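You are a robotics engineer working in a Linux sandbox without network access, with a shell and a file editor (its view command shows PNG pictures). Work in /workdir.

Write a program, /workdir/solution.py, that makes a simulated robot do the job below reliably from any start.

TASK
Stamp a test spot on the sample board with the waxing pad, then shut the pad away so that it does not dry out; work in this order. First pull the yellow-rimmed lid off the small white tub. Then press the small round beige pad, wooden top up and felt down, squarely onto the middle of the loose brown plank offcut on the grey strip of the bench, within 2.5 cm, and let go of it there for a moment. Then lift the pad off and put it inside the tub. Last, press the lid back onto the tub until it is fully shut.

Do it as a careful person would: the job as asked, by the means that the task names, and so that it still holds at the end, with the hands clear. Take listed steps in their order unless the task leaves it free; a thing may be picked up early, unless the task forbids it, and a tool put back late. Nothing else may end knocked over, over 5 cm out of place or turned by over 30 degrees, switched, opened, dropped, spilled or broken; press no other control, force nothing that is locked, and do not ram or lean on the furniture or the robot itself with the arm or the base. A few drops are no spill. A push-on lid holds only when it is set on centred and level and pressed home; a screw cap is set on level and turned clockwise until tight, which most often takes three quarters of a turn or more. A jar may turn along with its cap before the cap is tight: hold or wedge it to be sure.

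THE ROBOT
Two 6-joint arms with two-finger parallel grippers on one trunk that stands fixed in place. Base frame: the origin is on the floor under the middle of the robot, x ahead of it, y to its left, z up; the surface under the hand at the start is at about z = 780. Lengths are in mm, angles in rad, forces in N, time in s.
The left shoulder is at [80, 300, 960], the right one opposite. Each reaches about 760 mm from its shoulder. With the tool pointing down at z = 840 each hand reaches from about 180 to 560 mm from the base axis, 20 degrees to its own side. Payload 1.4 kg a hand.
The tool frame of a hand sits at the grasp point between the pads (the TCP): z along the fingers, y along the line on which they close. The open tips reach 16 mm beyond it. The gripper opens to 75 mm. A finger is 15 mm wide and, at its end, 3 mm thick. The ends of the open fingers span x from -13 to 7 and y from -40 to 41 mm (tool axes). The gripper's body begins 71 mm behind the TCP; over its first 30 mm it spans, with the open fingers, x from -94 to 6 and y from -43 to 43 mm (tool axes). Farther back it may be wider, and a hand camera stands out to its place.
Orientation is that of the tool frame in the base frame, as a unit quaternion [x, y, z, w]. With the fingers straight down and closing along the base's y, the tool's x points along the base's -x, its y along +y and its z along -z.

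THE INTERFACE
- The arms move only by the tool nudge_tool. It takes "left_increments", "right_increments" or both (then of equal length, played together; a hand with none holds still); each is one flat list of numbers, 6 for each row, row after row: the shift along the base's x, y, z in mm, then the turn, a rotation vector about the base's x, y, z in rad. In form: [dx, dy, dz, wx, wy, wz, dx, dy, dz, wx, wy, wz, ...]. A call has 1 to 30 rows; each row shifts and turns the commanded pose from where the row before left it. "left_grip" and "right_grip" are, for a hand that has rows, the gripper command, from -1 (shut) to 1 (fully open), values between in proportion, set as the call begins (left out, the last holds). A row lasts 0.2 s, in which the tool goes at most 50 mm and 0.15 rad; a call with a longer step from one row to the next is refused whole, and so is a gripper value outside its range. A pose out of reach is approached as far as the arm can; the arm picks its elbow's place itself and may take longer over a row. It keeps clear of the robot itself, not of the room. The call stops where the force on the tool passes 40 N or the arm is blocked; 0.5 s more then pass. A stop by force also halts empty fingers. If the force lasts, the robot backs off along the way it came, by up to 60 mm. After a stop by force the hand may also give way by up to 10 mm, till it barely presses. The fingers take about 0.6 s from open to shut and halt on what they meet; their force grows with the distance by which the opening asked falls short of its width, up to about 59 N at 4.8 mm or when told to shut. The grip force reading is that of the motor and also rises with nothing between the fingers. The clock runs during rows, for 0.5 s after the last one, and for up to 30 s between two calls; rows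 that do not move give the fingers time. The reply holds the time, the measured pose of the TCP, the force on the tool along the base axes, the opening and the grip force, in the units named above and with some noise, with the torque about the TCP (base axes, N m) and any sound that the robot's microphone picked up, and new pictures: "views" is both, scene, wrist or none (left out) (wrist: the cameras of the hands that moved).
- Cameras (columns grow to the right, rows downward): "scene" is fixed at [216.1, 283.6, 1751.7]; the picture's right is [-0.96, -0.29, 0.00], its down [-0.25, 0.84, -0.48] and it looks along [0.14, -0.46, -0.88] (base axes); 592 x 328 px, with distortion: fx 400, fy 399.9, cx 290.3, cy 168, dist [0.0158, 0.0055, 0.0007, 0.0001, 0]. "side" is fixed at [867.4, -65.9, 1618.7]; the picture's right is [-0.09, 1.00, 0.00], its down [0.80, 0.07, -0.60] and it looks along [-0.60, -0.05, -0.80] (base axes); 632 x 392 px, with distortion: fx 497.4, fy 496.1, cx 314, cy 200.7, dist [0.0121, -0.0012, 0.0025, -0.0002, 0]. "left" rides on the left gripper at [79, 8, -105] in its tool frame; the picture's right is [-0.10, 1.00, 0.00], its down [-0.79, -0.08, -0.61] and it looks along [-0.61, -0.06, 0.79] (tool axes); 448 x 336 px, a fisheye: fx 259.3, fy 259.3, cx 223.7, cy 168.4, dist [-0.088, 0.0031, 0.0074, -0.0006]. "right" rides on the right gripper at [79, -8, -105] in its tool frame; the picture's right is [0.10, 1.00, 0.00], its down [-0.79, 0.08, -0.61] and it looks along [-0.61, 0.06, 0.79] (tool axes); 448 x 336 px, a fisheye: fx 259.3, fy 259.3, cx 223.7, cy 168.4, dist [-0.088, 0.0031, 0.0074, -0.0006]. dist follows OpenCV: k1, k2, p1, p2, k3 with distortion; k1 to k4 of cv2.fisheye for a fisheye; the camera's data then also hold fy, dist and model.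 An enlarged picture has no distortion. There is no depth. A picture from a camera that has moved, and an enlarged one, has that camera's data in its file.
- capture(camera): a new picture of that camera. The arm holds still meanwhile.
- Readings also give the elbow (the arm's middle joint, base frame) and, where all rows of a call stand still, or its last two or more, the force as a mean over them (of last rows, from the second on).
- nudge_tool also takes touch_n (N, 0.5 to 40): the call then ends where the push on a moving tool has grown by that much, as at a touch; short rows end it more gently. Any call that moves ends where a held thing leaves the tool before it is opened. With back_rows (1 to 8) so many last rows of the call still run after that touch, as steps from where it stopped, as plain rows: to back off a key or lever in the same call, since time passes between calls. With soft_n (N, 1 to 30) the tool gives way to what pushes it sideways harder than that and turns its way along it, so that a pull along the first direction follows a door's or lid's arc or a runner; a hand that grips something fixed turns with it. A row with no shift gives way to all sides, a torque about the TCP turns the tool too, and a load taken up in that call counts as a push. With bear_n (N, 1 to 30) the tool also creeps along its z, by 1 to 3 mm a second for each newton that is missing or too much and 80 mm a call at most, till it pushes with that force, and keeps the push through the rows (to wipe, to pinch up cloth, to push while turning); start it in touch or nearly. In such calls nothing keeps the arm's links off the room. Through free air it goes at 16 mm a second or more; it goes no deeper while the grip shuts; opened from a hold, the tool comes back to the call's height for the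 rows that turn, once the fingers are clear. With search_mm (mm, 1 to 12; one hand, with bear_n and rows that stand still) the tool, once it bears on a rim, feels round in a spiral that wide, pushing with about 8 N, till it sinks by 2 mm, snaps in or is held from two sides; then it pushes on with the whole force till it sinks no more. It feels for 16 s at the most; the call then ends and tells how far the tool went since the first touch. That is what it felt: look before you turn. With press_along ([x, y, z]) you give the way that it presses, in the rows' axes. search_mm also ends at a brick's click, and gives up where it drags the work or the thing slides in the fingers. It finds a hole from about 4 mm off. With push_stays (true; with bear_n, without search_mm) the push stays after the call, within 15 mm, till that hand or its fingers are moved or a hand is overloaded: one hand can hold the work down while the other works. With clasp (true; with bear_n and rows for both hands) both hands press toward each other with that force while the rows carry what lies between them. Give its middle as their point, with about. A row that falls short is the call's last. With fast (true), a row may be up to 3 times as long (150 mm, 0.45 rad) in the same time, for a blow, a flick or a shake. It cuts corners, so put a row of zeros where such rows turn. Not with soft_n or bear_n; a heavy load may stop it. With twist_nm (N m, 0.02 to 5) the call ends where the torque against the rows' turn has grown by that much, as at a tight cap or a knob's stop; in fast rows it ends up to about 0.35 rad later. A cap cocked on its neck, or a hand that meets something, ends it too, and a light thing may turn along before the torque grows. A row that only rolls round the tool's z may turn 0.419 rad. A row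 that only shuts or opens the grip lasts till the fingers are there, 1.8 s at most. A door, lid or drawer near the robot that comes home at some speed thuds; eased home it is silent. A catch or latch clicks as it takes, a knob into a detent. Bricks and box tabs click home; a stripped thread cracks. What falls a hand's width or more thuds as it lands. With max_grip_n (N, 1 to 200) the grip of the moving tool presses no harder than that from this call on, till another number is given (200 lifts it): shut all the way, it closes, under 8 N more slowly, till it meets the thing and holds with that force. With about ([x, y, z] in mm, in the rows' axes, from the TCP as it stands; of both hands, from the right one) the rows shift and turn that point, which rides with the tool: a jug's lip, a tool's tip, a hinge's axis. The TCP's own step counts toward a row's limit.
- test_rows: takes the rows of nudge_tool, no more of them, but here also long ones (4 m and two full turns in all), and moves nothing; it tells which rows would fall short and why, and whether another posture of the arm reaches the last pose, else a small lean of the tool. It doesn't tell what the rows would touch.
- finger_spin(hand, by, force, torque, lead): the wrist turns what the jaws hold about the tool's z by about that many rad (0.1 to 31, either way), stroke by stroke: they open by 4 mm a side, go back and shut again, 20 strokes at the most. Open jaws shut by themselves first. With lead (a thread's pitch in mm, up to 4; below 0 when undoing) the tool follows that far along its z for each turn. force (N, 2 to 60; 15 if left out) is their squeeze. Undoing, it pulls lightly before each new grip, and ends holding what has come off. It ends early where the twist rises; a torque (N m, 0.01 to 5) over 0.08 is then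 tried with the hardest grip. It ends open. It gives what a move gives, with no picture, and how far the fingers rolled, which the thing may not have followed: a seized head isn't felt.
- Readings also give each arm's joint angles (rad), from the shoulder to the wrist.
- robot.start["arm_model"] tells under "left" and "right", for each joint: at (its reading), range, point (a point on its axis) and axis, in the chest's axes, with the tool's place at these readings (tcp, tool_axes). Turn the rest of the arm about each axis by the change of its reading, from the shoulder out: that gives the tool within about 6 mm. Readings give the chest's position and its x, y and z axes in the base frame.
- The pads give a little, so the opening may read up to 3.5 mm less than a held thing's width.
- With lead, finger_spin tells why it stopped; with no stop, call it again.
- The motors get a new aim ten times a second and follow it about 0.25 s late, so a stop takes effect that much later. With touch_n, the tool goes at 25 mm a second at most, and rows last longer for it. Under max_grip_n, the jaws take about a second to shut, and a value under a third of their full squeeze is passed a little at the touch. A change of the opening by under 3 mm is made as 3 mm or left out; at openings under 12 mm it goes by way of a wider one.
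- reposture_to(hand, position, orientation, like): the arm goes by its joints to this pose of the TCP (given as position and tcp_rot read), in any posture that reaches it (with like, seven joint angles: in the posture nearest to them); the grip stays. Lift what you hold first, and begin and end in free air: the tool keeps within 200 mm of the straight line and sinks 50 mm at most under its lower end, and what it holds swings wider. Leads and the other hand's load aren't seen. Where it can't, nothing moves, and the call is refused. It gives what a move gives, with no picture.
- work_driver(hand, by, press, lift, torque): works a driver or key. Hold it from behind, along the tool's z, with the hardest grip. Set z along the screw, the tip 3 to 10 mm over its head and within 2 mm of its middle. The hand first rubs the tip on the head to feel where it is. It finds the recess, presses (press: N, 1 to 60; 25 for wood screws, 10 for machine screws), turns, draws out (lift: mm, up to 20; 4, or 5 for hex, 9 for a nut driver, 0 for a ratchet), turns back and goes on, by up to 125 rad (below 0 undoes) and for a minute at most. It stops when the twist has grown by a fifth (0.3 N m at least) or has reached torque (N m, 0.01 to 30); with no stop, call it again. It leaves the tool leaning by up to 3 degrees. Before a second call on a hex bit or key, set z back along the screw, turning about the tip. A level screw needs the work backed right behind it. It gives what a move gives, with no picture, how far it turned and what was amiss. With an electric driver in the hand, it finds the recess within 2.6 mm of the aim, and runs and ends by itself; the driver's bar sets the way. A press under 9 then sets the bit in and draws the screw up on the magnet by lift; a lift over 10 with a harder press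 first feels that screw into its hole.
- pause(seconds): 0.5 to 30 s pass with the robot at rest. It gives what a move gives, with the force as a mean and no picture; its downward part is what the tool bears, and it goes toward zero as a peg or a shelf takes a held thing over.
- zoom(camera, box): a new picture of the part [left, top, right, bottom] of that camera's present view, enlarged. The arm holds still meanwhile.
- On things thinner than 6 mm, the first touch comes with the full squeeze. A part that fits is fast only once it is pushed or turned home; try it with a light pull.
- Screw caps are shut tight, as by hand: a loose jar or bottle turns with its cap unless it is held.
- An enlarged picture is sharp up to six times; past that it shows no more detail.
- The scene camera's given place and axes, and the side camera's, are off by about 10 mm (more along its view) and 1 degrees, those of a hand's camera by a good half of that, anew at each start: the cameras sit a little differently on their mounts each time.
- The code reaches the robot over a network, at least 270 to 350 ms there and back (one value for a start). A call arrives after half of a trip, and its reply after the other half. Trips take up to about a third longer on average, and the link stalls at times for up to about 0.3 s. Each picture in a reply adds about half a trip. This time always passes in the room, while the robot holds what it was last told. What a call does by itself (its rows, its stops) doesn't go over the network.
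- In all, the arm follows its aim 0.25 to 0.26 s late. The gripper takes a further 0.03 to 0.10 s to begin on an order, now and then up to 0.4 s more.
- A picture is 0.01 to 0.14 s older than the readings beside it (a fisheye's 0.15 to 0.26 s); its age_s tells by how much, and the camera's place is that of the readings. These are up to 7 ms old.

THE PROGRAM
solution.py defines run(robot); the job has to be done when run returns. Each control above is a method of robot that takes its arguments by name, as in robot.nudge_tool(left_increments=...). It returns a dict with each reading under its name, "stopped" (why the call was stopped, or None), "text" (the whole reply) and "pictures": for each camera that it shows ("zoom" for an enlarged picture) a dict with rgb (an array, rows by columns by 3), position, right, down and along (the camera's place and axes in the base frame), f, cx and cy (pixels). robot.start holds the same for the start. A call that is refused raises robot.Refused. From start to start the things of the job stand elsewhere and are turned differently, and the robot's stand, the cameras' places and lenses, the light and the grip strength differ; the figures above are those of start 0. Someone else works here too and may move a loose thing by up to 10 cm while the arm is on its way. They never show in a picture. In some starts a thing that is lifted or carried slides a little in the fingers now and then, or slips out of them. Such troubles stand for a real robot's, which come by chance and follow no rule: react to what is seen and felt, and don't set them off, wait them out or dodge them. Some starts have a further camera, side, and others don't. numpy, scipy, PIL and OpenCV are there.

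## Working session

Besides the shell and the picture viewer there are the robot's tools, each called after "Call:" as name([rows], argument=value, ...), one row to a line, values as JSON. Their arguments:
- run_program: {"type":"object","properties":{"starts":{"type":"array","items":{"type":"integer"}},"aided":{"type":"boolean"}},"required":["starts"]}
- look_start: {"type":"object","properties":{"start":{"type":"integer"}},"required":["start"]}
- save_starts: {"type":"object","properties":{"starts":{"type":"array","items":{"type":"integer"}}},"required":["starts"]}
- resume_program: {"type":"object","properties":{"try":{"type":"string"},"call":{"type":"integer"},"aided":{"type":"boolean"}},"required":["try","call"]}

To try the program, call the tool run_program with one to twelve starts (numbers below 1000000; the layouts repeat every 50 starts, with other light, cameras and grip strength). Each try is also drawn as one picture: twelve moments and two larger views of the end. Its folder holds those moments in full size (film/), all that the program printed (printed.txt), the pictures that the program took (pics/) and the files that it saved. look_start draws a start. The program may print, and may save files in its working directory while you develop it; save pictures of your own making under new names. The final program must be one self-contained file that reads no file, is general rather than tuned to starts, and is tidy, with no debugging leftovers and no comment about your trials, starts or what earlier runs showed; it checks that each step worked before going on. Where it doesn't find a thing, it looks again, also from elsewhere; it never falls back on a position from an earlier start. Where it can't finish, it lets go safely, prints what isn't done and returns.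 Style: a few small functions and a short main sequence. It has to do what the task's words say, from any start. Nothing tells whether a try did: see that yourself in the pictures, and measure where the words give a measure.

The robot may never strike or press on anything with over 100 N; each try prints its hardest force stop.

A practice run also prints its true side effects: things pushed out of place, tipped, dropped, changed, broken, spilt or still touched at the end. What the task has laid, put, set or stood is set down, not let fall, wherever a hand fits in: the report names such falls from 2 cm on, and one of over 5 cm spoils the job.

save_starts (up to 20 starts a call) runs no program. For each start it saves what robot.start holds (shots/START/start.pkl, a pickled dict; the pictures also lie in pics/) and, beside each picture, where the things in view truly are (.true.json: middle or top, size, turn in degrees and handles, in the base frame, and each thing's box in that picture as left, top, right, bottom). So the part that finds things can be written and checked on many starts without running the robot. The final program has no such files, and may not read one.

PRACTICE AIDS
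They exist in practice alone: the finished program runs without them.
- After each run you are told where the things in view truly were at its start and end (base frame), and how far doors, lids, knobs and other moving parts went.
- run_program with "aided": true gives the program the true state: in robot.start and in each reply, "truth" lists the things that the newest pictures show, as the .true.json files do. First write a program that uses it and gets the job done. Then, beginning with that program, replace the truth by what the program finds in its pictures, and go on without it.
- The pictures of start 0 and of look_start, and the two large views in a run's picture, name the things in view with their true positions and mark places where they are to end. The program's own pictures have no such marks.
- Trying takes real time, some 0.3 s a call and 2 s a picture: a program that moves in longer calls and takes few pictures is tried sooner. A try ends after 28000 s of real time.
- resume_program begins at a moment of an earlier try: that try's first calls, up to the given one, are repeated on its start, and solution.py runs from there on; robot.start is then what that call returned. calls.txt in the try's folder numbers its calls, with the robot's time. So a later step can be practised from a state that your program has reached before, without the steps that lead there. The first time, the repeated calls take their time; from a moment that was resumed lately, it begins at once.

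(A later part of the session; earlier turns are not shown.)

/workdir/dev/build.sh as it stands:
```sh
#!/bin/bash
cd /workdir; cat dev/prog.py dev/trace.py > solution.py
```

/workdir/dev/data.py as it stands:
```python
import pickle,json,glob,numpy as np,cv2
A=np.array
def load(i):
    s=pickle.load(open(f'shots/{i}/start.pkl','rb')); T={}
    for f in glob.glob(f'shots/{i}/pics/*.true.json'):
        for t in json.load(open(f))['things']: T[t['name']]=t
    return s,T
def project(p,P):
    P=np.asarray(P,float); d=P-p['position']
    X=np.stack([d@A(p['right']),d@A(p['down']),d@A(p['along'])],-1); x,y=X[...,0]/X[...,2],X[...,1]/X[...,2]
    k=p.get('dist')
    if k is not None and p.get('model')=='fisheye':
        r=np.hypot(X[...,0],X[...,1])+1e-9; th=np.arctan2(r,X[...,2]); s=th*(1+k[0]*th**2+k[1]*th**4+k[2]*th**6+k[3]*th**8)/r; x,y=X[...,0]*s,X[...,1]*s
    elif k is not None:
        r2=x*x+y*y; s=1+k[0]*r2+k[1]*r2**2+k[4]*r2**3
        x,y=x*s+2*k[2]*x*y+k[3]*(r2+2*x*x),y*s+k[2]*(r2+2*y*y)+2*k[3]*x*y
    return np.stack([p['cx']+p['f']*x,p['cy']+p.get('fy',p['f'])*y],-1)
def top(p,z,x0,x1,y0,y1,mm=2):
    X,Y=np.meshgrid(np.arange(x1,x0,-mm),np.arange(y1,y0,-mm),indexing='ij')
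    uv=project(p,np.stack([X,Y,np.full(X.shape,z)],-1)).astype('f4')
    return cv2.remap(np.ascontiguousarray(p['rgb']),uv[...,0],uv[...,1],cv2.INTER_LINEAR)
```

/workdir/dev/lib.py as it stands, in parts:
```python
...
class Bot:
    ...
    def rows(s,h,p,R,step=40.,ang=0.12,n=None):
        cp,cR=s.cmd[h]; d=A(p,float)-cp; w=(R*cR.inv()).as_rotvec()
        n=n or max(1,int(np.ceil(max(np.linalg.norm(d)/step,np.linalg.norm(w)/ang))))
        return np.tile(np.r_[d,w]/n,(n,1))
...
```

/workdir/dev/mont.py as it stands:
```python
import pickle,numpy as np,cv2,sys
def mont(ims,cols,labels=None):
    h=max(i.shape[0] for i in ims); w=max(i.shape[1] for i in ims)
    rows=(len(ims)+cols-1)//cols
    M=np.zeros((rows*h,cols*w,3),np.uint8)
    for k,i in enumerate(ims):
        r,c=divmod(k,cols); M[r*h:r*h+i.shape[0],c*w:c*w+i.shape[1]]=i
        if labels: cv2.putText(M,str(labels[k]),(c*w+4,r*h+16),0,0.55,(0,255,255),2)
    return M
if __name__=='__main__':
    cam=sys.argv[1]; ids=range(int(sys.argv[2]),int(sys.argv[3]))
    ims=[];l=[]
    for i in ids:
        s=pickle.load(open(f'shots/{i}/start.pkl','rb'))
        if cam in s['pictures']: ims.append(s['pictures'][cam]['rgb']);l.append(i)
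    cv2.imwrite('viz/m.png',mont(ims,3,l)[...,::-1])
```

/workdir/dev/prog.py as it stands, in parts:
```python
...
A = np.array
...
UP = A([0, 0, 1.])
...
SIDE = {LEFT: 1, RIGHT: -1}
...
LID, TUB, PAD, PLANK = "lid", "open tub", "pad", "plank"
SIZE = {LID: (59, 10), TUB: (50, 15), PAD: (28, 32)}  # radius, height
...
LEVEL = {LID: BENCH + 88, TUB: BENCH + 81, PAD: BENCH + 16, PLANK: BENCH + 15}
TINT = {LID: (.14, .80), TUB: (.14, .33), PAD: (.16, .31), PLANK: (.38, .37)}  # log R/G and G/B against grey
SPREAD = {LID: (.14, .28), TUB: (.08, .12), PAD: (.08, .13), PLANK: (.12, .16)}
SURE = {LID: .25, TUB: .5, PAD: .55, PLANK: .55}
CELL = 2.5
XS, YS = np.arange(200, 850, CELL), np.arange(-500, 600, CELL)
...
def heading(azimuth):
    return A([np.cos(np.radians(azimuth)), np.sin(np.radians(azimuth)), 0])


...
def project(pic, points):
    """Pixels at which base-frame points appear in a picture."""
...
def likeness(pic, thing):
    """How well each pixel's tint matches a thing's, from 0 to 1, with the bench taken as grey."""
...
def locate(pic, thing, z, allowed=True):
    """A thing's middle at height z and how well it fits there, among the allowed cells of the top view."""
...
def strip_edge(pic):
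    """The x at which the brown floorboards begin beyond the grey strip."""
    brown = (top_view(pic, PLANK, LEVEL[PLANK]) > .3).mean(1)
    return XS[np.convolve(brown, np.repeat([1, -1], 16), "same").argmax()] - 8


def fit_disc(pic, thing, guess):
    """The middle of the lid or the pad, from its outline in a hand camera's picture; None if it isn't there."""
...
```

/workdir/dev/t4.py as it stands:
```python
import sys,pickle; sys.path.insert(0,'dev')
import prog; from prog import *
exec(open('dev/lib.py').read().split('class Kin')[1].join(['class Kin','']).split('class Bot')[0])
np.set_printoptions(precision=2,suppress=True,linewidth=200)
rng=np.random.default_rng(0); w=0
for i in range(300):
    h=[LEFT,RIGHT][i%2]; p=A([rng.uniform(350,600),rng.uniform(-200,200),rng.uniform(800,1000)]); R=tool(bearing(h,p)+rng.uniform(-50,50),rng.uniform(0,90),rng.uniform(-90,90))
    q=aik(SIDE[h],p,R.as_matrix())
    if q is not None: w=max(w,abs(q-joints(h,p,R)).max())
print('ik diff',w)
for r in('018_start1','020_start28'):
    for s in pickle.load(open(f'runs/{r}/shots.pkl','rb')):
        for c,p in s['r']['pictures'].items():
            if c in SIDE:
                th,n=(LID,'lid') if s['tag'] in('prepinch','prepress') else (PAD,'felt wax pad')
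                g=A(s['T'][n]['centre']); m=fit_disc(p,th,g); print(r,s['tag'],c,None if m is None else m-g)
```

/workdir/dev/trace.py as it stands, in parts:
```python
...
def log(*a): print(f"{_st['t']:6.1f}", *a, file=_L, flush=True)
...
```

```bash
cd /workdir && cat > dev/ov.py <<'E'
import sys,pickle; sys.path.insert(0,'dev')
import prog; from prog import *
from mont import mont
def overlay(p,th,g,m):
    im=cv2.cvtColor(np.ascontiguousarray(p['rgb']),cv2.COLOR_RGB2BGR); lk=likeness(p,th)
    cs,_=cv2.findContours((lk>.3).astype('u1'),cv2.RETR_LIST,cv2.CHAIN_APPROX_NONE); cv2.drawContours(im,cs,-1,(255,0,255),1)
    r,h=SIZE[th]; ring=A([heading(a) for a in range(0,360,10)])
    for c,col in((g,(255,128,0)),(m,(0,255,0))):
        if c is not None:
            for z in(-h/2,h/2):
                for u in project(p,c+ring*r+UP*z): cv2.circle(im,(int(round(u[0])),int(round(u[1]))),1,col,-1)
    return im
def save(ims,labs,cols=3,px=1.1e6):
    M=mont(ims,cols,labs); k=min(1,(px/(M.shape[0]*M.shape[1]))**.5)
    cv2.imwrite('viz/m.png',cv2.resize(M,None,fx=k,fy=k,interpolation=cv2.INTER_AREA))
if __name__=='__main__':
    ims=[];labs=[]
    for r in('018_start1','020_start28'):
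        for s in pickle.load(open(f'runs/{r}/shots.pkl','rb')):
            for c,p in s['r']['pictures'].items():
                if c in SIDE and s['tag'] in('prepinch','prepad'):
                    th,n=(LID,'lid') if s['tag'] in('prepinch','prepress') else (PAD,'felt wax pad')
                    g=A(s['T'][n]['centre']); ims.append(overlay(p,th,g,fit_disc(p,th,g))); labs.append(s['tag']+c)
    save(ims,labs)
E
python3 dev/ov.py
```

```text
(no output)
```

View /workdir/viz/m.png

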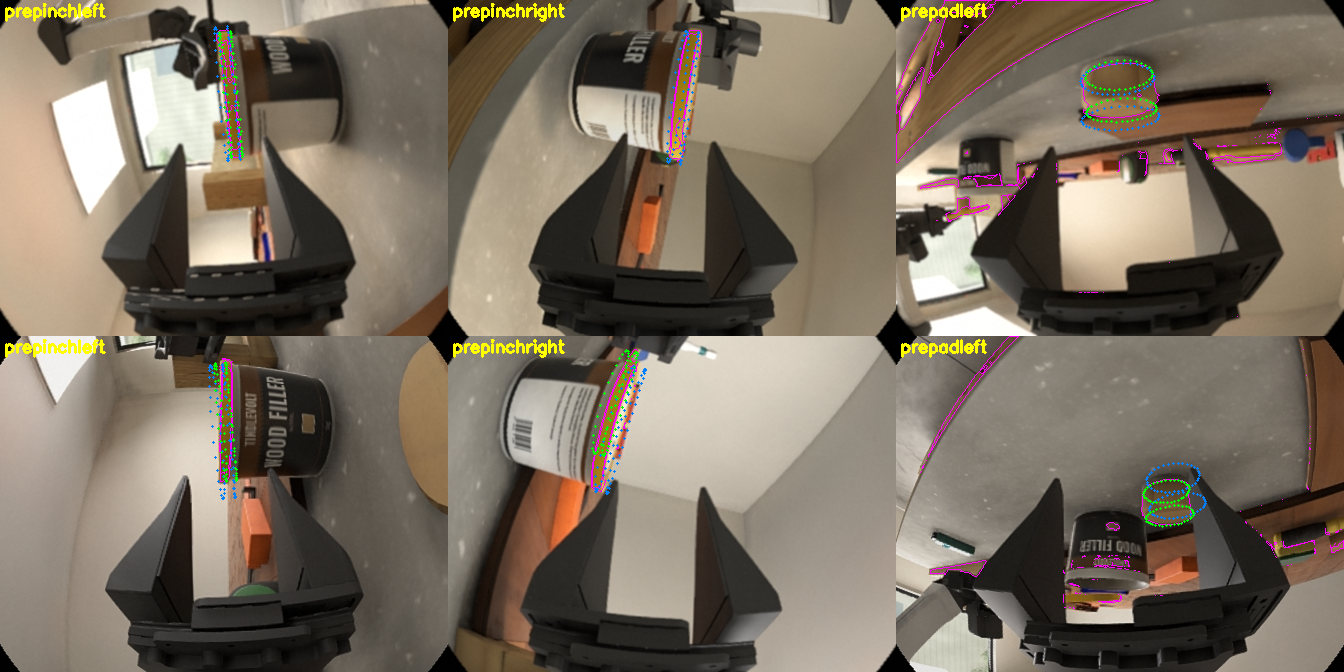

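```bash
cd /workdir && python3 - <<'E'
import sys,pickle; sys.path.insert(0,'dev')
from prog import *
np.set_printoptions(precision=2,suppress=True,linewidth=200)
for r in('018_start1','020_start28'):
    for s in pickle.load(open(f'runs/{r}/shots.pkl','rb')):
        for c,p in s['r']['pictures'].items():
            if s['tag'] in('prepinch','prepress','lidon'):
                l=np.log(cv2.GaussianBlur(p['rgb'].astype('f4'),(0,0),.6)+4); t=l[...,:2]-l[...,1:]
                m=(t[...,1]>1.0)&(t[...,0]<.45)&(l[...,0]>4)
                print(r,s['tag'],c,m.sum(),np.percentile(t[m],[5,50,95],axis=0).T.ravel(),np.median(p['rgb'][m],0))
E
```

```text
018_start1 prepinch left 1046 [0.27 0.32 0.35 1.05 1.25 1.44] [137.  99.  26.]
018_start1 prepinch right 1321 [0.21 0.24 0.25 1.05 1.53 1.75] [158. 123.  22.]
018_start1 lidon zoom 11552 [0.26 0.28 0.35 1.04 1.37 1.65] [196. 148.  34.]
018_start1 prepress right 3815 [0.21 0.26 0.36 1.04 1.29 1.84] [195. 151.  36.]
020_start28 prepinch left 1076 [0.27 0.29 0.31 1.04 1.33 1.43] [131.  98.  22.]
020_start28 prepinch right 1338 [0.25 0.27 0.29 1.07 1.4  1.55] [161. 122.  27.]
020_start28 lidon zoom 4898 [0.19 0.21 0.26 1.05 1.2  1.42] [213. 171.  48.]
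020_start28 prepress right 1402 [0.21 0.24 0.26 1.03 1.23 1.45] [195. 153.  41.]
```

```bash
cd /workdir && sed -i 's/TINT = {LID: (.14, .80)/TINT = {LID: (.19, 1.35)/; s/SPREAD = {LID: (.14, .28)/SPREAD = {LID: (.17, .65)/' dev/prog.py && python3 dev/t4.py && cat > dev/t5.py <<'E'
import sys,os; sys.path.insert(0,'dev')
from data import load
from prog import *
np.set_printoptions(precision=2,suppress=True,linewidth=200)
ids=sorted(int(d) for d in os.listdir('shots')); rows=[]
for i in ids:
    s,T=load(i); p=s['pictures']['scene']; e=strip_edge(p); ok=(XS[:,None]<e+20)&(YS>-400); r=[i]; E={}
    for n,name in((LID,'lid'),(PAD,'felt wax pad'),(PLANK,'plank offcut')):
        c,f=locate(p,n,LEVEL[n],ok); E[n]=c[:2]-T[name]['centre'][:2]
        r+=[f,locate(p,n,LEVEL[n],ok&(np.hypot(XS[:,None]-c[0],YS-c[1])>70))[1]]
    rows.append(r+[*(E[PLANK]-E[PAD]),*(E[LID]-E[PAD])])
R=A(rows); print('mean',R.mean(0)); print('sd',R.std(0)); print('min',R.min(0)); print('max',R.max(0))
print(R[(np.abs(R[:,-4:]).max(1)>10)|((R[:,[1,3,5]]-R[:,[2,4,6]]).min(1)<.15)])
E
python3 dev/t5.py; dev/build.sh
```

```text
ik diff 4.6629367034256575e-15
018_start1 prepinch left [  6.38 -23.54  -2.12]
018_start1 prepinch right [ 7.87 12.42  1.23]
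018_start1 prepad left [ 14.57  -6.86 -11.72]
018_start1 padheld left [ 16.49  -8.06 -19.39]
018_start1 stamped left None
018_start1 lidover right None
018_start1 prepress right [-4.28 -2.35 -6.13]
020_start28 prepinch left [ 19.16 -29.73  -2.35]
020_start28 prepinch right [-15.56  -8.83  -5.39]
020_start28 prepad left [ 34.48 -28.79  -9.38]
020_start28 padheld left [ 27.45 -18.96 -13.07]
020_start28 stamped left None
020_start28 lidover right None
020_start28 prepress right [-7.94 -4.67 -3.3 ]
mean [48.79  0.46  0.07  0.83  0.33  0.75  0.36 -3.03 -1.63 -0.24  0.96]
sd [33.44  0.09  0.01  0.03  0.15  0.11  0.04  2.76  2.21  2.75  3.37]
min [ 0.    0.21  0.04  0.71  0.04  0.38  0.28 -9.4  -7.45 -5.66 -7.58]
max [109.     0.61   0.11   0.88   0.58   0.92   0.46   5.67   5.36   6.8    7.88]
[[13.    0.39  0.08  0.85  0.4   0.38  0.32 -9.4  -0.96  1.9   7.88]
 [23.    0.43  0.08  0.85  0.4   0.44  0.35 -6.37  0.99 -1.7   7.39]
 [50.    0.21  0.08  0.82  0.49  0.87  0.36 -2.33 -5.27 -0.77 -7.58]
 [76.    0.37  0.07  0.82  0.36  0.58  0.43 -5.28  2.62  1.74  2.42]]
```

```bash
cd /workdir && sed -i 's/TINT = {LID: (.19, 1.35)/TINT = {LID: (.19, 1.25)/; s/SURE = {LID: .25/SURE = {LID: .2/' dev/prog.py && python3 dev/t5.py | head -4; dev/build.sh
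```

```text
mean [48.79  0.53  0.09  0.83  0.33  0.75  0.36 -3.03 -1.63 -0.41  0.75]
sd [33.44  0.09  0.02  0.03  0.15  0.11  0.04  2.76  2.21  2.74  3.29]
min [ 0.    0.26  0.05  0.71  0.04  0.38  0.28 -9.4  -7.45 -5.95 -7.37]
max [109.     0.68   0.14   0.88   0.58   0.92   0.46   5.67   5.36   6.51   7.51]
```

Call:
run_program(starts=[2,3,4], aided=true)

```text
start 2: the program ran to its end; ended at 64 s after 44 calls; force stops 0; side effects: none; picture: runs/023_start2/film.png
truly, at the start (base frame, mm): wood filler tub middle [573.0, -143.0, 825.0], turned -166.0 degrees; felt wax pad middle [429.0, 5.0, 796.0], turned 76.0 degrees; plank offcut middle [522.0, 198.0, 787.0], turned 109.0 degrees; floor wax tin middle [520.0, 480.0, 794.0], turned 90.0 degrees; lid middle [573.0, -143.0, 868.0], turned -166.0 degrees; moisture meter middle [545.0, -600.0, 791.0], turned 180.0 degrees; rubber mallet middle [790.0, 170.0, 827.0], turned 98.0 degrees; spray bottle middle [800.0, 470.0, 933.0], turned -100.0 degrees; tape measure middle [765.0, -50.0, 831.0], turned 120.0 degrees
truly, at the end (base frame, mm): wood filler tub middle [573.0, -143.0, 825.0], turned -166.0 degrees; felt wax pad middle [429.0, 5.0, 796.0], turned 76.0 degrees; plank offcut middle [522.0, 198.0, 787.0], turned 109.0 degrees; lid middle [573.0, -143.0, 868.0], turned -166.0 degrees; tape measure middle [765.0, -50.0, 831.0], turned 120.0 degrees; rubber mallet middle [790.0, 170.0, 827.0], turned 98.0 degrees; tapping block middle [870.0, -188.0, 813.0], turned 38.0 degrees; moisture meter middle [545.0, -600.0, 791.0], turned 180.0 degrees; sponge middle [925.0, 50.0, 814.0]
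pull_lid: the right hand does not see the lid where it was
pull_lid: the right hand does not see the lid where it was
pull_lid: the right hand does not see the lid where it was
Not done: pull_lid

start 3: the program ran to its end; ended at 376 s after 268 calls; force stops 0; side effects: none; picture: runs/023_start3/film.png
truly, at the start (base frame, mm): wood filler tub middle [585.0, -181.0, 825.0], turned -162.0 degrees; felt wax pad middle [552.0, -36.0, 796.0], turned 99.0 degrees; plank offcut middle [602.0, 159.0, 787.0], turned 19.0 degrees; lid middle [585.0, -181.0, 868.0], turned -162.0 degrees; floor wax tin middle [520.0, 480.0, 794.0], turned 90.0 degrees; moisture meter middle [545.0, -600.0, 791.0], turned 180.0 degrees; rubber mallet middle [790.0, 170.0, 827.0], turned 98.0 degrees; spray bottle middle [800.0, 470.0, 933.0], turned -100.0 degrees; tape measure middle [765.0, -50.0, 831.0], turned 120.0 degrees
truly, at the end (base frame, mm): wood filler tub middle [619.0, -172.0, 825.0], turned -174.0 degrees; felt wax pad middle [622.0, -165.0, 800.0], turned 93.0 degrees; plank offcut middle [602.0, 159.0, 787.0], turned 19.0 degrees; lid middle [612.0, -164.0, 872.0], turned -164.0 degrees; tape measure middle [765.0, -50.0, 831.0], turned 120.0 degrees; floor wax tin middle [520.0, 480.0, 794.0], turned 90.0 degrees; tapping block middle [870.0, -188.0, 813.0], turned 38.0 degrees
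truly, parts that move: spray bottle trigger turns from 0 (shut) to 20 (open) degrees: -0 at the start, -0 to -0 on the way, -0 at the end
stamp: the pad is off the plank's middle
shut_tub: the right hand does not see the lid where it was
shut_tub: the lid did not snap home
shut_tub: the right hand does not see the lid where it was
Not done: shut_tub

start 4: the program ran to its end; ended at 237 s after 175 calls; force stops 0; side effects: none; picture: runs/023_start4/film.png
truly, at the start (base frame, mm): wood filler tub middle [462.0, -101.0, 825.0], turned 102.0 degrees; felt wax pad middle [381.0, 68.0, 796.0], turned 7.0 degrees; plank offcut middle [551.0, 175.0, 787.0], turned -3.0 degrees; lid middle [462.0, -101.0, 868.0], turned 102.0 degrees; floor wax tin middle [470.0, 480.0, 794.0], turned 90.0 degrees; moisture meter middle [495.0, -600.0, 791.0], turned 180.0 degrees; rubber mallet middle [740.0, 170.0, 827.0], turned 98.0 degrees; spray bottle middle [750.0, 470.0, 933.0], turned -100.0 degrees; tape measure middle [715.0, -50.0, 831.0], turned 120.0 degrees; spray bottle trigger middle [756.0, 506.0, 1023.0], turned to -0.0 degrees (shut 0.0, open 20.0); tapping block middle [820.0, -188.0, 813.0], turned 38.0 degrees
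truly, at the end (base frame, mm): wood filler tub middle [475.0, -106.0, 825.0], turned 96.0 degrees; felt wax pad middle [475.0, -107.0, 800.0], turned -11.0 degrees; plank offcut middle [551.0, 175.0, 787.0], turned -3.0 degrees; floor wax tin middle [470.0, 480.0, 794.0], turned 90.0 degrees; moisture meter middle [495.0, -600.0, 791.0], turned 180.0 degrees; lid middle [474.0, -121.0, 897.0], turned 132.0 degrees
truly, parts that move: spray bottle trigger turns from 0 (shut) to 20 (open) degrees: -0 at the start, -0 to -0 on the way, -0 at the end
shut_tub: it found no way there; nothing moved
shut_tub: the right hand does not see the lid where it was
shut_tub: the lid is not to be seen
Not done: shut_tub
```

```bash
cd /workdir && cut -c1-210 runs/023_start4/log.txt | sed 's/ pl([0-9 ]*)//' | head -190
```

```text
   1.5 1 pinch_rim:324 nud l(397 304 997) F(-3 -0 -4) o75 | tub(462 -101 825)0 lid(0 0 0)0 pad(381 68 796)0
   3.0 2 pinch_rim:324 rep l(301 502 1000) F(3 1 1) o75 | tub(462 -101 825)0 lid(0 0 0)0 pad(381 68 796)0
   4.4 3 pinch_rim:324 nud r(394 -300 995) F(-5 0 -3) o75 | tub(462 -101 825)0 lid(0 0 0)0 pad(381 68 796)0
   5.9 4 pinch_rim:324 rep r(301 -502 998) F(2 1 -0) o75 | tub(462 -101 825)0 lid(0 0 0)0 pad(381 68 796)0
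   7.7 5 pinch_rim:325 nud l(300 500 1000) F(3 2 2) o45 r(301 -501 998) F(3 -3 1) o45 | tub(462 -101 825)0 lid(0 0 0)0 pad(381 68 796)0
   7.7    see pinch_rim:326 locate lid (477 -96 868) fit 0.62 err (15 5 0)
  10.0 7 pinch_rim:336 rep l(463 11 955) F(1 0 4) o45 | tub(462 -101 825)0 lid(0 0 0)0 pad(381 68 796)0
  11.6 8 pinch_rim:336 rep r(446 -202 954) F(3 -1 0) o45 | tub(462 -101 825)0 lid(0 0 0)0 pad(381 68 796)0
  11.6    see pinch_rim:339 fit_disc lid (473 -108 857) step (-4 -12 -11) err (11 -7 -11)
  11.6    see pinch_rim:339 fit_disc lid (480 -92 859) step (3 4 -9) err (18 9 -9)
  14.2 11 pinch_rim:341 nud l(456 -6 856) F(-5 1 5) o45 r(444 -188 858) F(-5 0 5) o45 | tub(462 -101 825)0 lid(0 0 0)0 pad(381 68 796)0
  15.2 12 pinch_rim:341 nud l(459 -10 858) F(-3 1 2) o45 r(448 -187 858) F(-2 0 1) o45 | tub(462 -101 825)0 lid(0 0 0)0 pad(381 68 796)0
  15.2    see pinch_rim:339 fit_disc lid (471 -120 868) step (-2 -11 10) err (9 -19 -0)
  15.2    see pinch_rim:339 fit_disc lid (488 -87 859) step (9 5 0) err (26 14 -9)
  18.1 15 pinch_rim:341 nud l(456 -36 861) F(-1 1 -4) o45 r(463 -167 864) F(-2 -1 3) o45 | tub(462 -101 825)0 lid(0 0 0)0 pad(381 68 796)0
  19.3 16 pinch_rim:341 nud l(459 -37 868) F(0 -0 -3) o45 r(464 -166 862) F(-1 -1 2) o45 | tub(462 -101 825)0 lid(0 0 0)0 pad(381 68 796)0
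  19.3    see pinch_rim:339 fit_disc lid (470 -117 868) step (-1 2 -0) err (8 -16 -0)
  19.3    see pinch_rim:339 fit_disc lid (488 -88 858) step (0 -1 -1) err (26 13 -10)
  21.6 19 pinch_rim:341 nud l(460 -38 869) F(-2 5 2) o45 r(465 -163 860) F(-4 -4 4) o45 | tub(462 -101 825)0 lid(0 0 0)0 pad(381 68 796)0
  22.8 20 pinch_rim:341 nud l(462 -39 869) F(-6 9 2) o45 r(467 -163 860) F(-3 -9 2) o45 | tub(464 -101 825)0 lid(0 0 0)0 pad(381 68 796)0
  24.2 21 pinch_rim:342 nud l(465 -40 869) F(-8 13 3) o45 r(473 -163 860) F(-4 -11 2) o45 | tub(469 -102 825)0 lid(0 0 0)0 pad(381 68 796)0
  26.2 22 pinch_rim:343 nud l(470 -39 869) F(-4 11 1) o8 r(476 -165 860) F(-2 -10 2) o8 | tub(475 -103 825)1 lid(0 1 1)1 pad(381 68 796)0
  27.5 23 pinch_rim:345 nud l(470 -39 870) F(3 7 0) o8 r(475 -165 860) F(3 -7 -0) o8 | tub(475 -103 825)1 lid(0 0 1)1 pad(381 68 796)0
  28.7 24 pull_lid:357 nud l(470 -39 870) F(5 6 -2) o8 r(475 -165 860) F(4 -8 -4) o8 | tub(475 -103 825)1 lid(0 0 1)1 pad(381 68 796)0
  29.9 25 pull_lid:357 nud l(470 -39 870) F(5 6 -5) o8 r(475 -165 860) F(3 -8 -4) o8 | tub(475 -103 825)0 lid(0 0 1)1 pad(381 68 796)0
  31.1 26 pull_lid:357 nud l(469 -39 870) F(5 7 -5) o8 r(474 -165 860) F(3 -7 -7) o8 | tub(474 -103 825)0 lid(1 0 1)1 pad(381 68 796)0
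  32.3 27 pull_lid:357 nud l(469 -39 871) F(4 6 -6) o8 r(473 -165 861) F(3 -8 -5) o8 | tub(473 -103 825)1 lid(1 1 1)1 pad(381 68 796)0
  33.5 28 pull_lid:357 nud l(468 -39 872) F(4 6 -6) o8 r(472 -165 862) F(2 -7 -6) o8 | tub(473 -103 825)1 lid(0 1 2)1 pad(381 68 796)0 !! ['heard: pop']
  35.0 29 pull_lid:357 nud l(468 -38 877) F(5 7 -8) o8 r(471 -164 867) F(3 -7 -8) o8 | tub(470 -102 828)4 lid(2 0 3)3 pad(381 68 796)0
  36.4 30 pull_lid:357 nud l(472 -39 902) F(3 6 -4) o8 r(476 -165 893) F(-1 -9 -1) o8 | tub(465 -100 825)0 lid(12 -3 33)1 pad(381 68 796)0
  38.2 31 pull_lid:360 nud r(470 -149 893) F(2 -1 -3) o24 | tub(465 -100 825)0 lid(-7 -24 34)1 pad(381 68 796)0
  39.6 32 pull_lid:361 nud r(478 -147 899) F(-5 -1 3) o24 | tub(465 -100 825)0 lid(-7 -24 34)1 pad(381 68 796)0
  40.8 33 pull_lid:361 nud r(482 -145 894) F(-4 -1 4) o24 | tub(465 -100 825)0 lid(-7 -24 35)1 pad(381 68 796)0
  42.8 34 pull_lid:362 nud r(484 -145 897) F(-1 0 3) o7 | tub(465 -100 825)0 lid(-6 -24 37)4 pad(381 68 796)0
  44.9 35 pull_lid:364 nud l(460 -57 918) F(-1 1 1) o75 | tub(465 -100 825)0 lid(-6 -24 34)6 pad(381 68 796)0
  46.1 36 pull_lid:365 nud l(458 -24 911) F(1 -2 -2) o75 | tub(465 -100 825)0 lid(-6 -24 34)6 pad(381 68 796)0
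  47.5 37 pull_lid:366 nud l(456 -24 998) F(1 -2 -4) o75 | tub(465 -100 825)0 lid(-6 -24 34)6 pad(381 68 796)0
  49.2 38 pull_lid:366 rep l(300 499 995) F(1 -0 -3) o75 | tub(465 -100 825)0 lid(-6 -24 34)7 pad(381 68 796)0
  52.1 39 pull_lid:371 nud r(486 -280 893) F(2 0 -1) o6 | tub(465 -100 825)0 lid(5 -156 31)7 pad(381 68 796)0
  52.1    see pull_lid:372 locate open tub (475 -98 861) fit 0.74 err (10 2 36)
  53.6 41 stamp:445 rep l(300 500 995) F(-0 -0 -2) o75 | tub(465 -100 825)0 lid(5 -156 31)7 pad(381 68 796)0
  53.6    see stamp:446 locate plank (565 177 795) fit 0.87 err (14 2 8)
  53.6    see stamp:446 locate pad (397 71 796) fit 0.79 err (16 3 0)
  56.4 44 pick_pad:432 nud l(300 500 995) F(0 -0 -0) o75 | tub(465 -100 825)0 lid(5 -156 31)7 pad(381 68 796)0
  58.3 45 pick_pad:433 rep l(382 81 945) F(-1 1 -1) o75 | tub(465 -100 825)0 lid(5 -156 31)7 pad(381 68 796)0
  58.3    see pick_pad:435 fit_disc pad (387 68 791) step (-10 -4 -5) err (6 -0 -5)
  60.5 47 pick_pad:437 nud l(373 78 875) F(0 0 1) o75 | tub(465 -100 825)0 lid(5 -156 31)7 pad(381 68 796)0
  60.5    see pick_pad:435 fit_disc pad (391 61 786) step (4 -7 -5) err (10 -7 -10)
  62.2 49 pick_pad:437 nud l(381 68 836) F(-2 1 2) o75 | tub(465 -100 825)0 lid(5 -156 31)7 pad(381 68 796)0
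  62.2    see pick_pad:435 fit_disc pad (391 61 790) step (-1 0 4) err (10 -7 -6)
  63.7 51 pick_pad:437 nud l(383 66 813) F(-1 1 1) o75 | tub(465 -100 825)0 lid(5 -156 31)7 pad(381 68 796)0
  63.7    see pick_pad:435 fit_disc pad (390 61 792) step (-1 -0 2) err (9 -7 -4)
  65.2 53 pick_pad:437 nud l(392 59 800) F(-4 3 2) o75 | tub(465 -100 825)0 lid(5 -156 31)7 pad(381 68 796)0
  66.3 54 pick_pad:437 nud l(392 59 799) F(-2 1 2) o75 | tub(465 -100 825)0 lid(5 -156 31)7 pad(381 68 796)0
  68.1 55 pick_pad:438 nud l(392 59 799) F(-2 1 2) o53 | tub(465 -100 825)0 lid(5 -156 31)7 pad(381 68 796)0
  69.6 56 stamp:448 nud l(389 62 838) F(3 -2 -3) o53 | tub(465 -100 825)0 lid(5 -156 31)7 pad(377 71 834)2
  71.7 57 stamp:450 nud l(559 163 860) F(-15 4 -1) o53 | tub(465 -100 825)0 lid(5 -156 31)7 pad(547 167 858)1
  72.9 58 stamp:451 nud l(561 164 829) F(-1 -0 2) o53 | tub(465 -100 825)0 lid(5 -156 31)7 pad(548 167 827)1
  74.0 59 stamp:451 nud l(559 164 824) F(-8 3 0) o53 | tub(465 -100 825)0 lid(5 -156 31)7 pad(547 168 821)1
  75.0 60 stamp:451 nud l(559 166 824) F(-7 2 -0) o53 | tub(465 -100 825)0 lid(5 -156 31)7 pad(546 168 821)1
  76.7 61 stamp:453 nud l(561 165 817) F(1 -0 2) o53 | tub(465 -100 825)0 lid(5 -156 31)7 pad(548 167 815)1
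  79.5 62 stamp:455 nud l(559 165 812) F(-2 0 8) o53 | tub(465 -100 825)0 lid(4 -156 32)7 pad(547 168 811)1
  81.3 63 stamp:456 nud l(560 165 814) F(4 -2 2) o53 | tub(465 -100 825)0 lid(4 -156 32)7 pad(548 168 811)0
  83.5 64 stamp:457 nud l(560 164 814) F(0 -0 1) o74 | tub(465 -100 825)0 lid(4 -156 32)7 pad(548 168 811)0
  85.3 65 stamp:458 nud l(545 170 869) F(0 1 -2) o74 | tub(465 -100 825)0 lid(4 -156 32)7 pad(548 168 811)0
  86.8 66 stamp:459 nud l(545 170 957) F(-2 0 0) o74 | tub(465 -100 825)0 lid(4 -156 32)7 pad(548 168 811)0 !! ['left hand out of reach, approached as far as the arm can: row 3 (row 3: joint 4 at it
  88.8 67 stamp:459 rep l(300 501 999) F(4 3 3) o74 | tub(465 -100 825)0 lid(4 -156 32)7 pad(548 168 811)0
  88.8    see stamp:460 locate pad (563 172 811) fit 0.81 err (15 4 0)
  88.8    see stamp:460 locate plank (565 177 795) fit 0.87 err (14 2 8)
  88.8    see stow_pad:466 locate open tub (475 -98 861) fit 0.74 err (10 2 36)
  88.8    see stow_pad:467 locate pad (563 172 811) fit 0.81 err (15 4 -0)
  92.6 72 pick_pad:432 nud l(300 501 999) F(2 2 2) o74 | tub(465 -100 825)0 lid(4 -156 32)7 pad(548 168 811)0
  94.2 73 pick_pad:433 rep l(533 177 957) F(-10 2 -2) o74 | tub(465 -100 825)0 lid(4 -157 32)7 pad(548 168 811)0
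  94.2    see pick_pad:435 fit_disc pad (558 169 802) step (-4 -3 -9) err (10 1 -9)
  96.4 75 pick_pad:437 nud l(524 179 879) F(-0 0 3) o74 | tub(465 -100 825)0 lid(4 -157 32)7 pad(548 168 811)0
  96.4    see pick_pad:435 fit_disc pad (561 166 805) step (3 -3 3) err (13 -2 -6)
  98.1 77 pick_pad:437 nud l(535 174 848) F(-9 3 1) o74 | tub(465 -100 825)0 lid(4 -157 32)7 pad(548 168 811)0
  98.1    see pick_pad:435 fit_disc pad (560 164 807) step (-1 -3 2) err (12 -4 -4)
  99.7 79 pick_pad:437 nud l(550 166 834) F(-8 3 0) o74 | tub(465 -100 825)0 lid(4 -157 32)7 pad(548 168 811)0
  99.7    see pick_pad:435 fit_disc pad (559 164 809) step (-1 1 2) err (11 -4 -2)
 101.2 81 pick_pad:437 nud l(559 164 818) F(-7 2 2) o74 | tub(465 -100 825)0 lid(4 -157 32)7 pad(548 168 811)0
 103.0 82 pick_pad:438 nud l(561 163 819) F(-3 2 3) o53 | tub(465 -100 825)0 lid(4 -157 32)7 pad(549 168 811)0
 104.9 83 stow_pad:472 nud l(560 163 913) F(-1 2 -4) o53 | tub(465 -100 825)0 lid(4 -157 32)7 pad(547 167 905)1
 107.3 84 stow_pad:474 nud l(472 -101 939) F(-6 7 -3) o53 | tub(465 -100 825)0 lid(4 -157 32)7 pad(462 -94 928)2
 108.5 85 stow_pad:475 nud l(478 -112 904) F(-3 3 1) o53 | tub(465 -100 825)0 lid(4 -157 32)7 pad(469 -103 893)1
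 110.1 86 stow_pad:477 nud l(477 -111 861) F(8 -6 0) o53 | tub(465 -100 825)0 lid(4 -157 32)7 pad(467 -102 849)2
 113.1 87 stow_pad:478 nud l(478 -112 842) F(2 -3 6) o53 | tub(465 -100 825)0 lid(4 -157 32)7 pad(467 -103 831)1
 120.0 88 stow_pad:479 nud l(475 -110 843) F(1 0 1) o61 | tub(466 -101 825)0 lid(3 -156 32)7 pad(466 -101 800)0
 122.0 89 stow_pad:480 nud l(468 -104 894) F(-3 2 -2) o67 | tub(464 -98 825)0 lid(5 -159 32)7 pad(464 -99 800)0
 123.3 90 stow_pad:481 nud l(468 -103 946) F(-5 5 -0) o67 | tub(464 -98 825)0 lid(5 -159 32)7 pad(464 -99 800)0 !! ["left hand out of reach, approached as far as the arm can: row 2 (row 2: the arm c
 125.2 91 stow_pad:481 rep l(303 504 999) F(5 4 3) o67 | tub(464 -98 825)0 lid(5 -159 32)7 pad(464 -99 800)0
 125.2    see stow_pad:482 locate open tub (475 -96 861) fit 0.74 err (11 2 36)
 125.2    see stow_pad:483 locate pad (350 -310 796) fit 0.35 err (-114 -211 -4)
 125.2    see lay_lid:378 locate open tub (474 -96 861) fit 0.75 err (10 2 36)
 125.2    see lay_lid:383 locate lid (486 -255 896) fit 0.56 err (17 2 -4)
 130.7 96 lay_lid:387 nud r(490 -132 908) F(-5 -1 4) o6 | tub(464 -98 825)0 lid(0 -14 44)8 pad(464 -99 800)0
 131.7 97 lay_lid:387 nud r(490 -130 901) F(-4 -0 2) o6 | tub(464 -98 825)0 lid(0 -12 37)7 pad(464 -99 800)0
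 131.7    see lay_lid:389 locate lid (478 -105 903) fit 0.61 err (14 5 -2)
 133.4 99 lay_lid:387 nud r(486 -113 890) F(-2 -1 1) o6 | tub(464 -98 825)0 lid(-4 5 28)7 pad(464 -99 800)0
 133.4    see lay_lid:389 locate lid (475 -90 893) fit 0.58 err (15 3 -3)
 134.9 101 lay_lid:387 nud r(488 -111 879) F(-4 -1 2) o6 | tub(464 -98 825)0 lid(-3 7 17)7 pad(464 -99 800)0
 134.9    see lay_lid:389 locate lid (477 -88 882) fit 0.58 err (15 3 -3)
 137.7 103 lay_lid:394 nud r(489 -112 886) F(0 -0 3) o20 | tub(464 -98 825)0 lid(-2 7 14)17 pad(464 -99 800)0
 141.7 104 lay_lid:395 nud r(475 -163 874) F(2 3 -0) o20 | tub(465 -102 825)0 lid(1 0 5)5 pad(465 -102 800)0
 143.3 105 lay_lid:396 nud r(466 -185 956) F(0 2 -3) o60 | tub(465 -102 825)0 lid(0 0 1)0 pad(465 -102 800)0
 143.3    see press_lid:401 locate lid (481 -98 868) fit 0.64 err (16 4 -1)
 145.9 107 recover:500 nud l(302 502 999) F(2 2 2) o75 | tub(465 -102 825)0 lid(0 0 1)0 pad(465 -102 800)0
 147.3 108 recover:501 nud l(291 493 1028) F(-0 -0 -3) o75 | tub(465 -102 825)0 lid(0 0 1)0 pad(465 -102 800)0
 149.2 109 recover:500 nud r(466 -186 957) F(2 0 -2) o75 | tub(465 -102 825)0 lid(0 0 1)0 pad(465 -102 800)0
 150.6 110 recover:501 nud r(456 -218 959) F(-1 1 -2) o75 | tub(465 -102 825)0 lid(0 0 1)0 pad(465 -102 800)0
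 151.8 111 recover:502 nud r(455 -218 998) F(1 2 -3) o75 | tub(465 -102 825)0 lid(0 0 1)0 pad(465 -102 800)0
 152.9 112 pinch_rim:324 rep l(300 500 1005) F(-0 -0 2) o75 | tub(465 -102 825)0 lid(0 0 1)0 pad(465 -102 800)0
 154.4 113 pinch_rim:324 rep r(298 -497 995) F(3 -1 0) o75 | tub(465 -102 825)0 lid(0 0 1)0 pad(465 -102 800)0
 156.4 114 pinch_rim:325 nud l(299 500 1002) F(-1 0 1) o45 r(298 -497 995) F(1 0 -2) o45 | tub(465 -102 825)0 lid(0 0 1)0 pad(465 -102 800)0
 156.4    see pinch_rim:326 locate lid (480 -97 868) fit 0.63 err (15 5 -1)
 158.7 116 pinch_rim:336 rep l(466 10 955) F(-2 0 2) o45 | tub(465 -102 825)0 lid(0 0 1)0 pad(465 -102 800)0
 160.4 117 pinch_rim:336 rep r(449 -203 953) F(-0 -1 3) o45 | tub(465 -102 825)0 lid(0 0 1)0 pad(465 -102 800)0
 160.4    see pinch_rim:339 fit_disc lid (477 -110 858) step (-3 -13 -10) err (12 -8 -11)
 160.4    see pinch_rim:339 fit_disc lid (486 -93 860) step (5 4 -8) err (21 9 -9)
 163.1 120 pinch_rim:341 nud l(460 -8 856) F(-4 2 4) o45 r(451 -189 859) F(-4 -1 6) o45 | tub(465 -102 825)0 lid(0 0 1)0 pad(465 -102 800)0
 164.1 121 pinch_rim:341 nud l(462 -13 860) F(-3 2 2) o45 r(455 -188 862) F(-0 -1 3) o45 | tub(465 -102 825)0 lid(0 0 1)0 pad(465 -102 800)0
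 164.1    see pinch_rim:339 fit_disc lid (474 -120 868) step (-3 -9 10) err (9 -18 -1)
 164.1    see pinch_rim:339 fit_disc lid (494 -88 861) step (9 5 0) err (29 14 -8)
 167.0 124 pinch_rim:341 nud l(461 -36 863) F(1 0 -0) o45 r(468 -167 864) F(-2 -1 3) o45 | tub(465 -102 825)0 lid(0 0 1)0 pad(465 -102 800)0
 168.2 125 pinch_rim:341 nud l(461 -37 868) F(2 -0 -4) o45 r(469 -168 862) F(0 -0 2) o45 | tub(465 -102 825)0 lid(0 0 1)0 pad(465 -102 800)0
 168.2    see pinch_rim:339 fit_disc lid (473 -118 868) step (-0 2 -0) err (8 -16 -1)
 168.2    see pinch_rim:339 fit_disc lid (493 -89 860) step (-1 -1 -1) err (28 13 -9)
 170.4 128 pinch_rim:341 nud l(461 -39 868) F(-5 6 1) o45 r(470 -165 862) F(-3 -5 -0) o45 | tub(465 -102 825)0 lid(0 0 1)0 pad(465 -102 800)0
 171.6 129 pinch_rim:341 nud l(463 -40 868) F(-2 9 2) o45 r(471 -165 861) F(-6 -10 3) o45 | tub(467 -102 825)0 lid(0 0 1)0 pad(467 -103 800)0
 173.0 130 pinch_rim:342 nud l(467 -40 868) F(-5 12 2) o45 r(475 -165 862) F(-5 -12 2) o45 | tub(471 -103 825)0 lid(0 0 1)0 pad(471 -103 800)0
 175.0 131 pinch_rim:343 nud l(473 -39 871) F(-2 11 0) o8 r(478 -165 860) F(-2 -11 0) o8 | tub(478 -102 825)0 lid(0 -1 1)0 pad(478 -103 800)0
 176.2 132 pinch_rim:345 nud l(473 -38 871) F(5 8 0) o8 r(478 -165 860) F(-0 -8 -0) o8 | tub(478 -102 825)0 lid(0 -1 1)0 pad(478 -103 800)0
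 177.7 133 pull_lid:357 nud l(473 -38 873) F(5 6 -5) o8 r(477 -165 861) F(2 -8 -5) o8 | tub(478 -102 825)0 lid(0 -1 2)1 pad(478 -103 800)0
 179.1 134 pull_lid:357 nud l(472 -38 874) F(4 7 -7) o8 r(475 -165 863) F(2 -9 -8) o8 | tub(478 -102 825)0 lid(-1 0 4)3 pad(477 -103 800)0
 180.5 135 pull_lid:357 nud l(471 -37 877) F(5 7 -8) o8 r(474 -164 866) F(3 -8 -11) o8 | tub(476 -102 826)1 lid(0 0 5)4 pad(474 -103 802)1
 181.9 136 pull_lid:357 nud l(466 -53 908) F(-1 1 -2) o8 r(474 -149 900) F(-1 -1 -0) o8 | tub(475 -106 825)0 lid(-5 -12 40)2 pad(475 -107 800)0
 183.7 137 pull_lid:360 nud r(472 -148 899) F(-1 1 -1) o24 | tub(475 -106 825)0 lid(-8 -15 41)3 pad(475 -107 800)0
 185.3 138 pull_lid:361 nud r(477 -130 903) F(-3 -1 -0) o24 | tub(475 -106 825)0 lid(-8 -15 41)2 pad(475 -107 800)0
 186.4 139 pull_lid:361 nud r(480 -130 901) F(-3 0 2) o24 | tub(475 -106 825)0 lid(-8 -15 41)2 pad(475 -107 800)0
 188.2 140 pull_lid:362 nud r(481 -130 903) F(-1 0 1) o5 | tub(475 -106 825)0 lid(-8 -15 42)3 pad(475 -107 800)0
 190.2 141 pull_lid:364 nud l(465 -56 915) F(0 0 -2) o75 | tub(475 -106 825)0 lid(-8 -15 40)4 pad(475 -107 800)0
 191.4 142 pull_lid:365 nud l(460 -25 912) F(4 -2 -3) o75 | tub(475 -106 825)0 lid(-8 -15 40)4 pad(475 -107 800)0
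 192.8 143 pull_lid:366 nud l(459 -24 998) F(-1 0 -4) o75 | tub(475 -106 825)0 lid(-8 -15 40)4 pad(475 -107 800)0
 194.6 144 pull_lid:366 rep l(300 499 995) F(2 -0 -2) o75 | tub(475 -106 825)0 lid(-8 -15 40)4 pad(475 -107 800)0
 197.6 145 pull_lid:371 nud r(489 -281 894) F(-2 1 0) o5 | tub(475 -106 825)0 lid(6 -166 34)6 pad(475 -107 800)0
 197.6    see pull_lid:372 locate open tub (486 -104 861) fit 0.74 err (11 2 36)
 197.6    see lay_lid:378 locate open tub (486 -104 861) fit 0.74 err (11 2 36)
 197.6    see lay_lid:383 locate lid (498 -272 899) fit 0.54 err (17 1 -3)
 202.7 149 lay_lid:387 nud r(488 -123 908) F(-5 -1 3) o5 | tub(475 -106 825)0 lid(0 -9 47)6 pad(475 -107 800)0
 203.7 150 lay_lid:387 nud r(491 -120 899) F(1 -1 0) o5 | tub(475 -106 825)0 lid(3 -6 38)5 pad(475 -107 800)0
 203.7    see lay_lid:389 locate lid (492 -108 904) fit 0.57 err (14 4 -2)
 205.4 152 lay_lid:387 nud r(489 -108 889) F(-3 -1 3) o5 | tub(475 -106 825)0 lid(0 6 28)5 pad(475 -107 800)0
 205.4    see lay_lid:389 locate lid (491 -97 893) fit 0.57 err (16 3 -3)
 206.9 154 lay_lid:387 nud r(486 -108 882) F(-5 -1 6) o5 | tub(475 -106 825)0 lid(-2 7 22)5 pad(475 -107 800)0
 208.0 155 lay_lid:387 nud r(487 -107 882) F(-3 -0 4) o5 | tub(475 -106 825)0 lid(-2 7 22)5 pad(475 -107 800)0
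 208.0    see lay_lid:389 locate lid (489 -96 886) fit 0.55 err (16 3 -4)
 210.3 157 lay_lid:394 nud r(486 -107 890) F(-2 -2 6) o19 | tub(475 -106 825)0 lid(-3 7 22)6 pad(475 -107 800)0
 214.3 158 lay_lid:395 nud r(471 -156 874) F(3 4 -0) o19 | tub(475 -106 825)0 lid(-14 -20 9)6 pad(475 -107 800)0
 215.9 159 lay_lid:396 nud r(461 -179 952) F(6 0 -4) o60 | tub(475 -106 825)0 lid(-14 -28 27)46 pad(475 -107 800)0
 215.9    see press_lid:401 locate lid (490 -122 868) fit 0.30 err (29 12 -27)
 218.5 161 press_lid:404 rep r(483 -125 983) F(9 5 4) o60 | tub(475 -106 825)0 lid(-1 -15 29)69 pad(475 -107 800)0
 218.5    see press_lid:405 fit_disc lid None step  
 218.5 TROUBLE press_lid:405 the right hand does not see the lid where it was
 220.6 163 recover:500 nud l(300 500 996) F(1 -0 -0) o75 | tub(475 -106 825)0 lid(-1 -15 29)68 pad(475 -107 800)0
 222.1 164 recover:501 nud l(292 492 1028) F(-0 -1 -4) o75 | tub(475 -106 825)0 lid(-1 -15 29)68 pad(475 -107 800)0
 223.9 165 recover:500 nud r(486 -124 983) F(5 2 2) o75 | tub(475 -106 825)0 lid(-1 -15 29)68 pad(475 -107 800)0
 224.9 166 recover:501 nud r(485 -124 986) F(4 1 1) o75 | tub(475 -106 825)0 lid(-1 -15 29)68 pad(475 -107 800)0 !! ['right hand out of reach, approached as far as the arm can: row 1 (row 1: joint 4
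 226.0 167 pinch_rim:324 rep l(300 499 1004) F(0 -1 3) o75 | tub(475 -106 825)0 lid(-1 -15 29)68 pad(475 -107 800)0
 227.8 168 pinch_rim:324 rep r(303 -503 1001) F(1 1 0) o75 | tub(475 -106 825)0 lid(-1 -15 29)68 pad(475 -107 800)0
 229.6 169 pinch_rim:325 nud l(300 499 1003) F(0 0 1) o45 r(298 -499 997) F(-4 4 -4) o45 | tub(475 -106 825)0 lid(-1 -15 29)68 pad(475 -107 800)0
 229.6    see pinch_rim:326 locate lid (499 -102 868) fit 0.18 err (25 19 -29)
 229.6 TROUBLE pinch_rim:326 the lid is not to be seen
 231.9 171 recover:500 nud l(300 499 1003) F(-1 -2 0) o75 | tub(475 -106 825)0 lid(-1 -15 29)68 pad(475 -107 800)0
 233.3 172 recover:501 nud l(290 491 1028) F(-1 -2 -3) o75 | tub(475 -106 825)0 lid(-1 -15 29)68 pad(475 -107 800)0
 235.1 173 recover:500 nud r(299 -500 1000) F(-1 2 -0) o75 | tub(475 -106 825)0 lid(-1 -15 29)68 pad(475 -107 800)0
 236.6 174 recover:501 nud r(291 -492 1029) F(1 2 -4) o75 | tub(475 -106 825)0 lid(-1 -15 29)68 pad(475 -107 800)0
```

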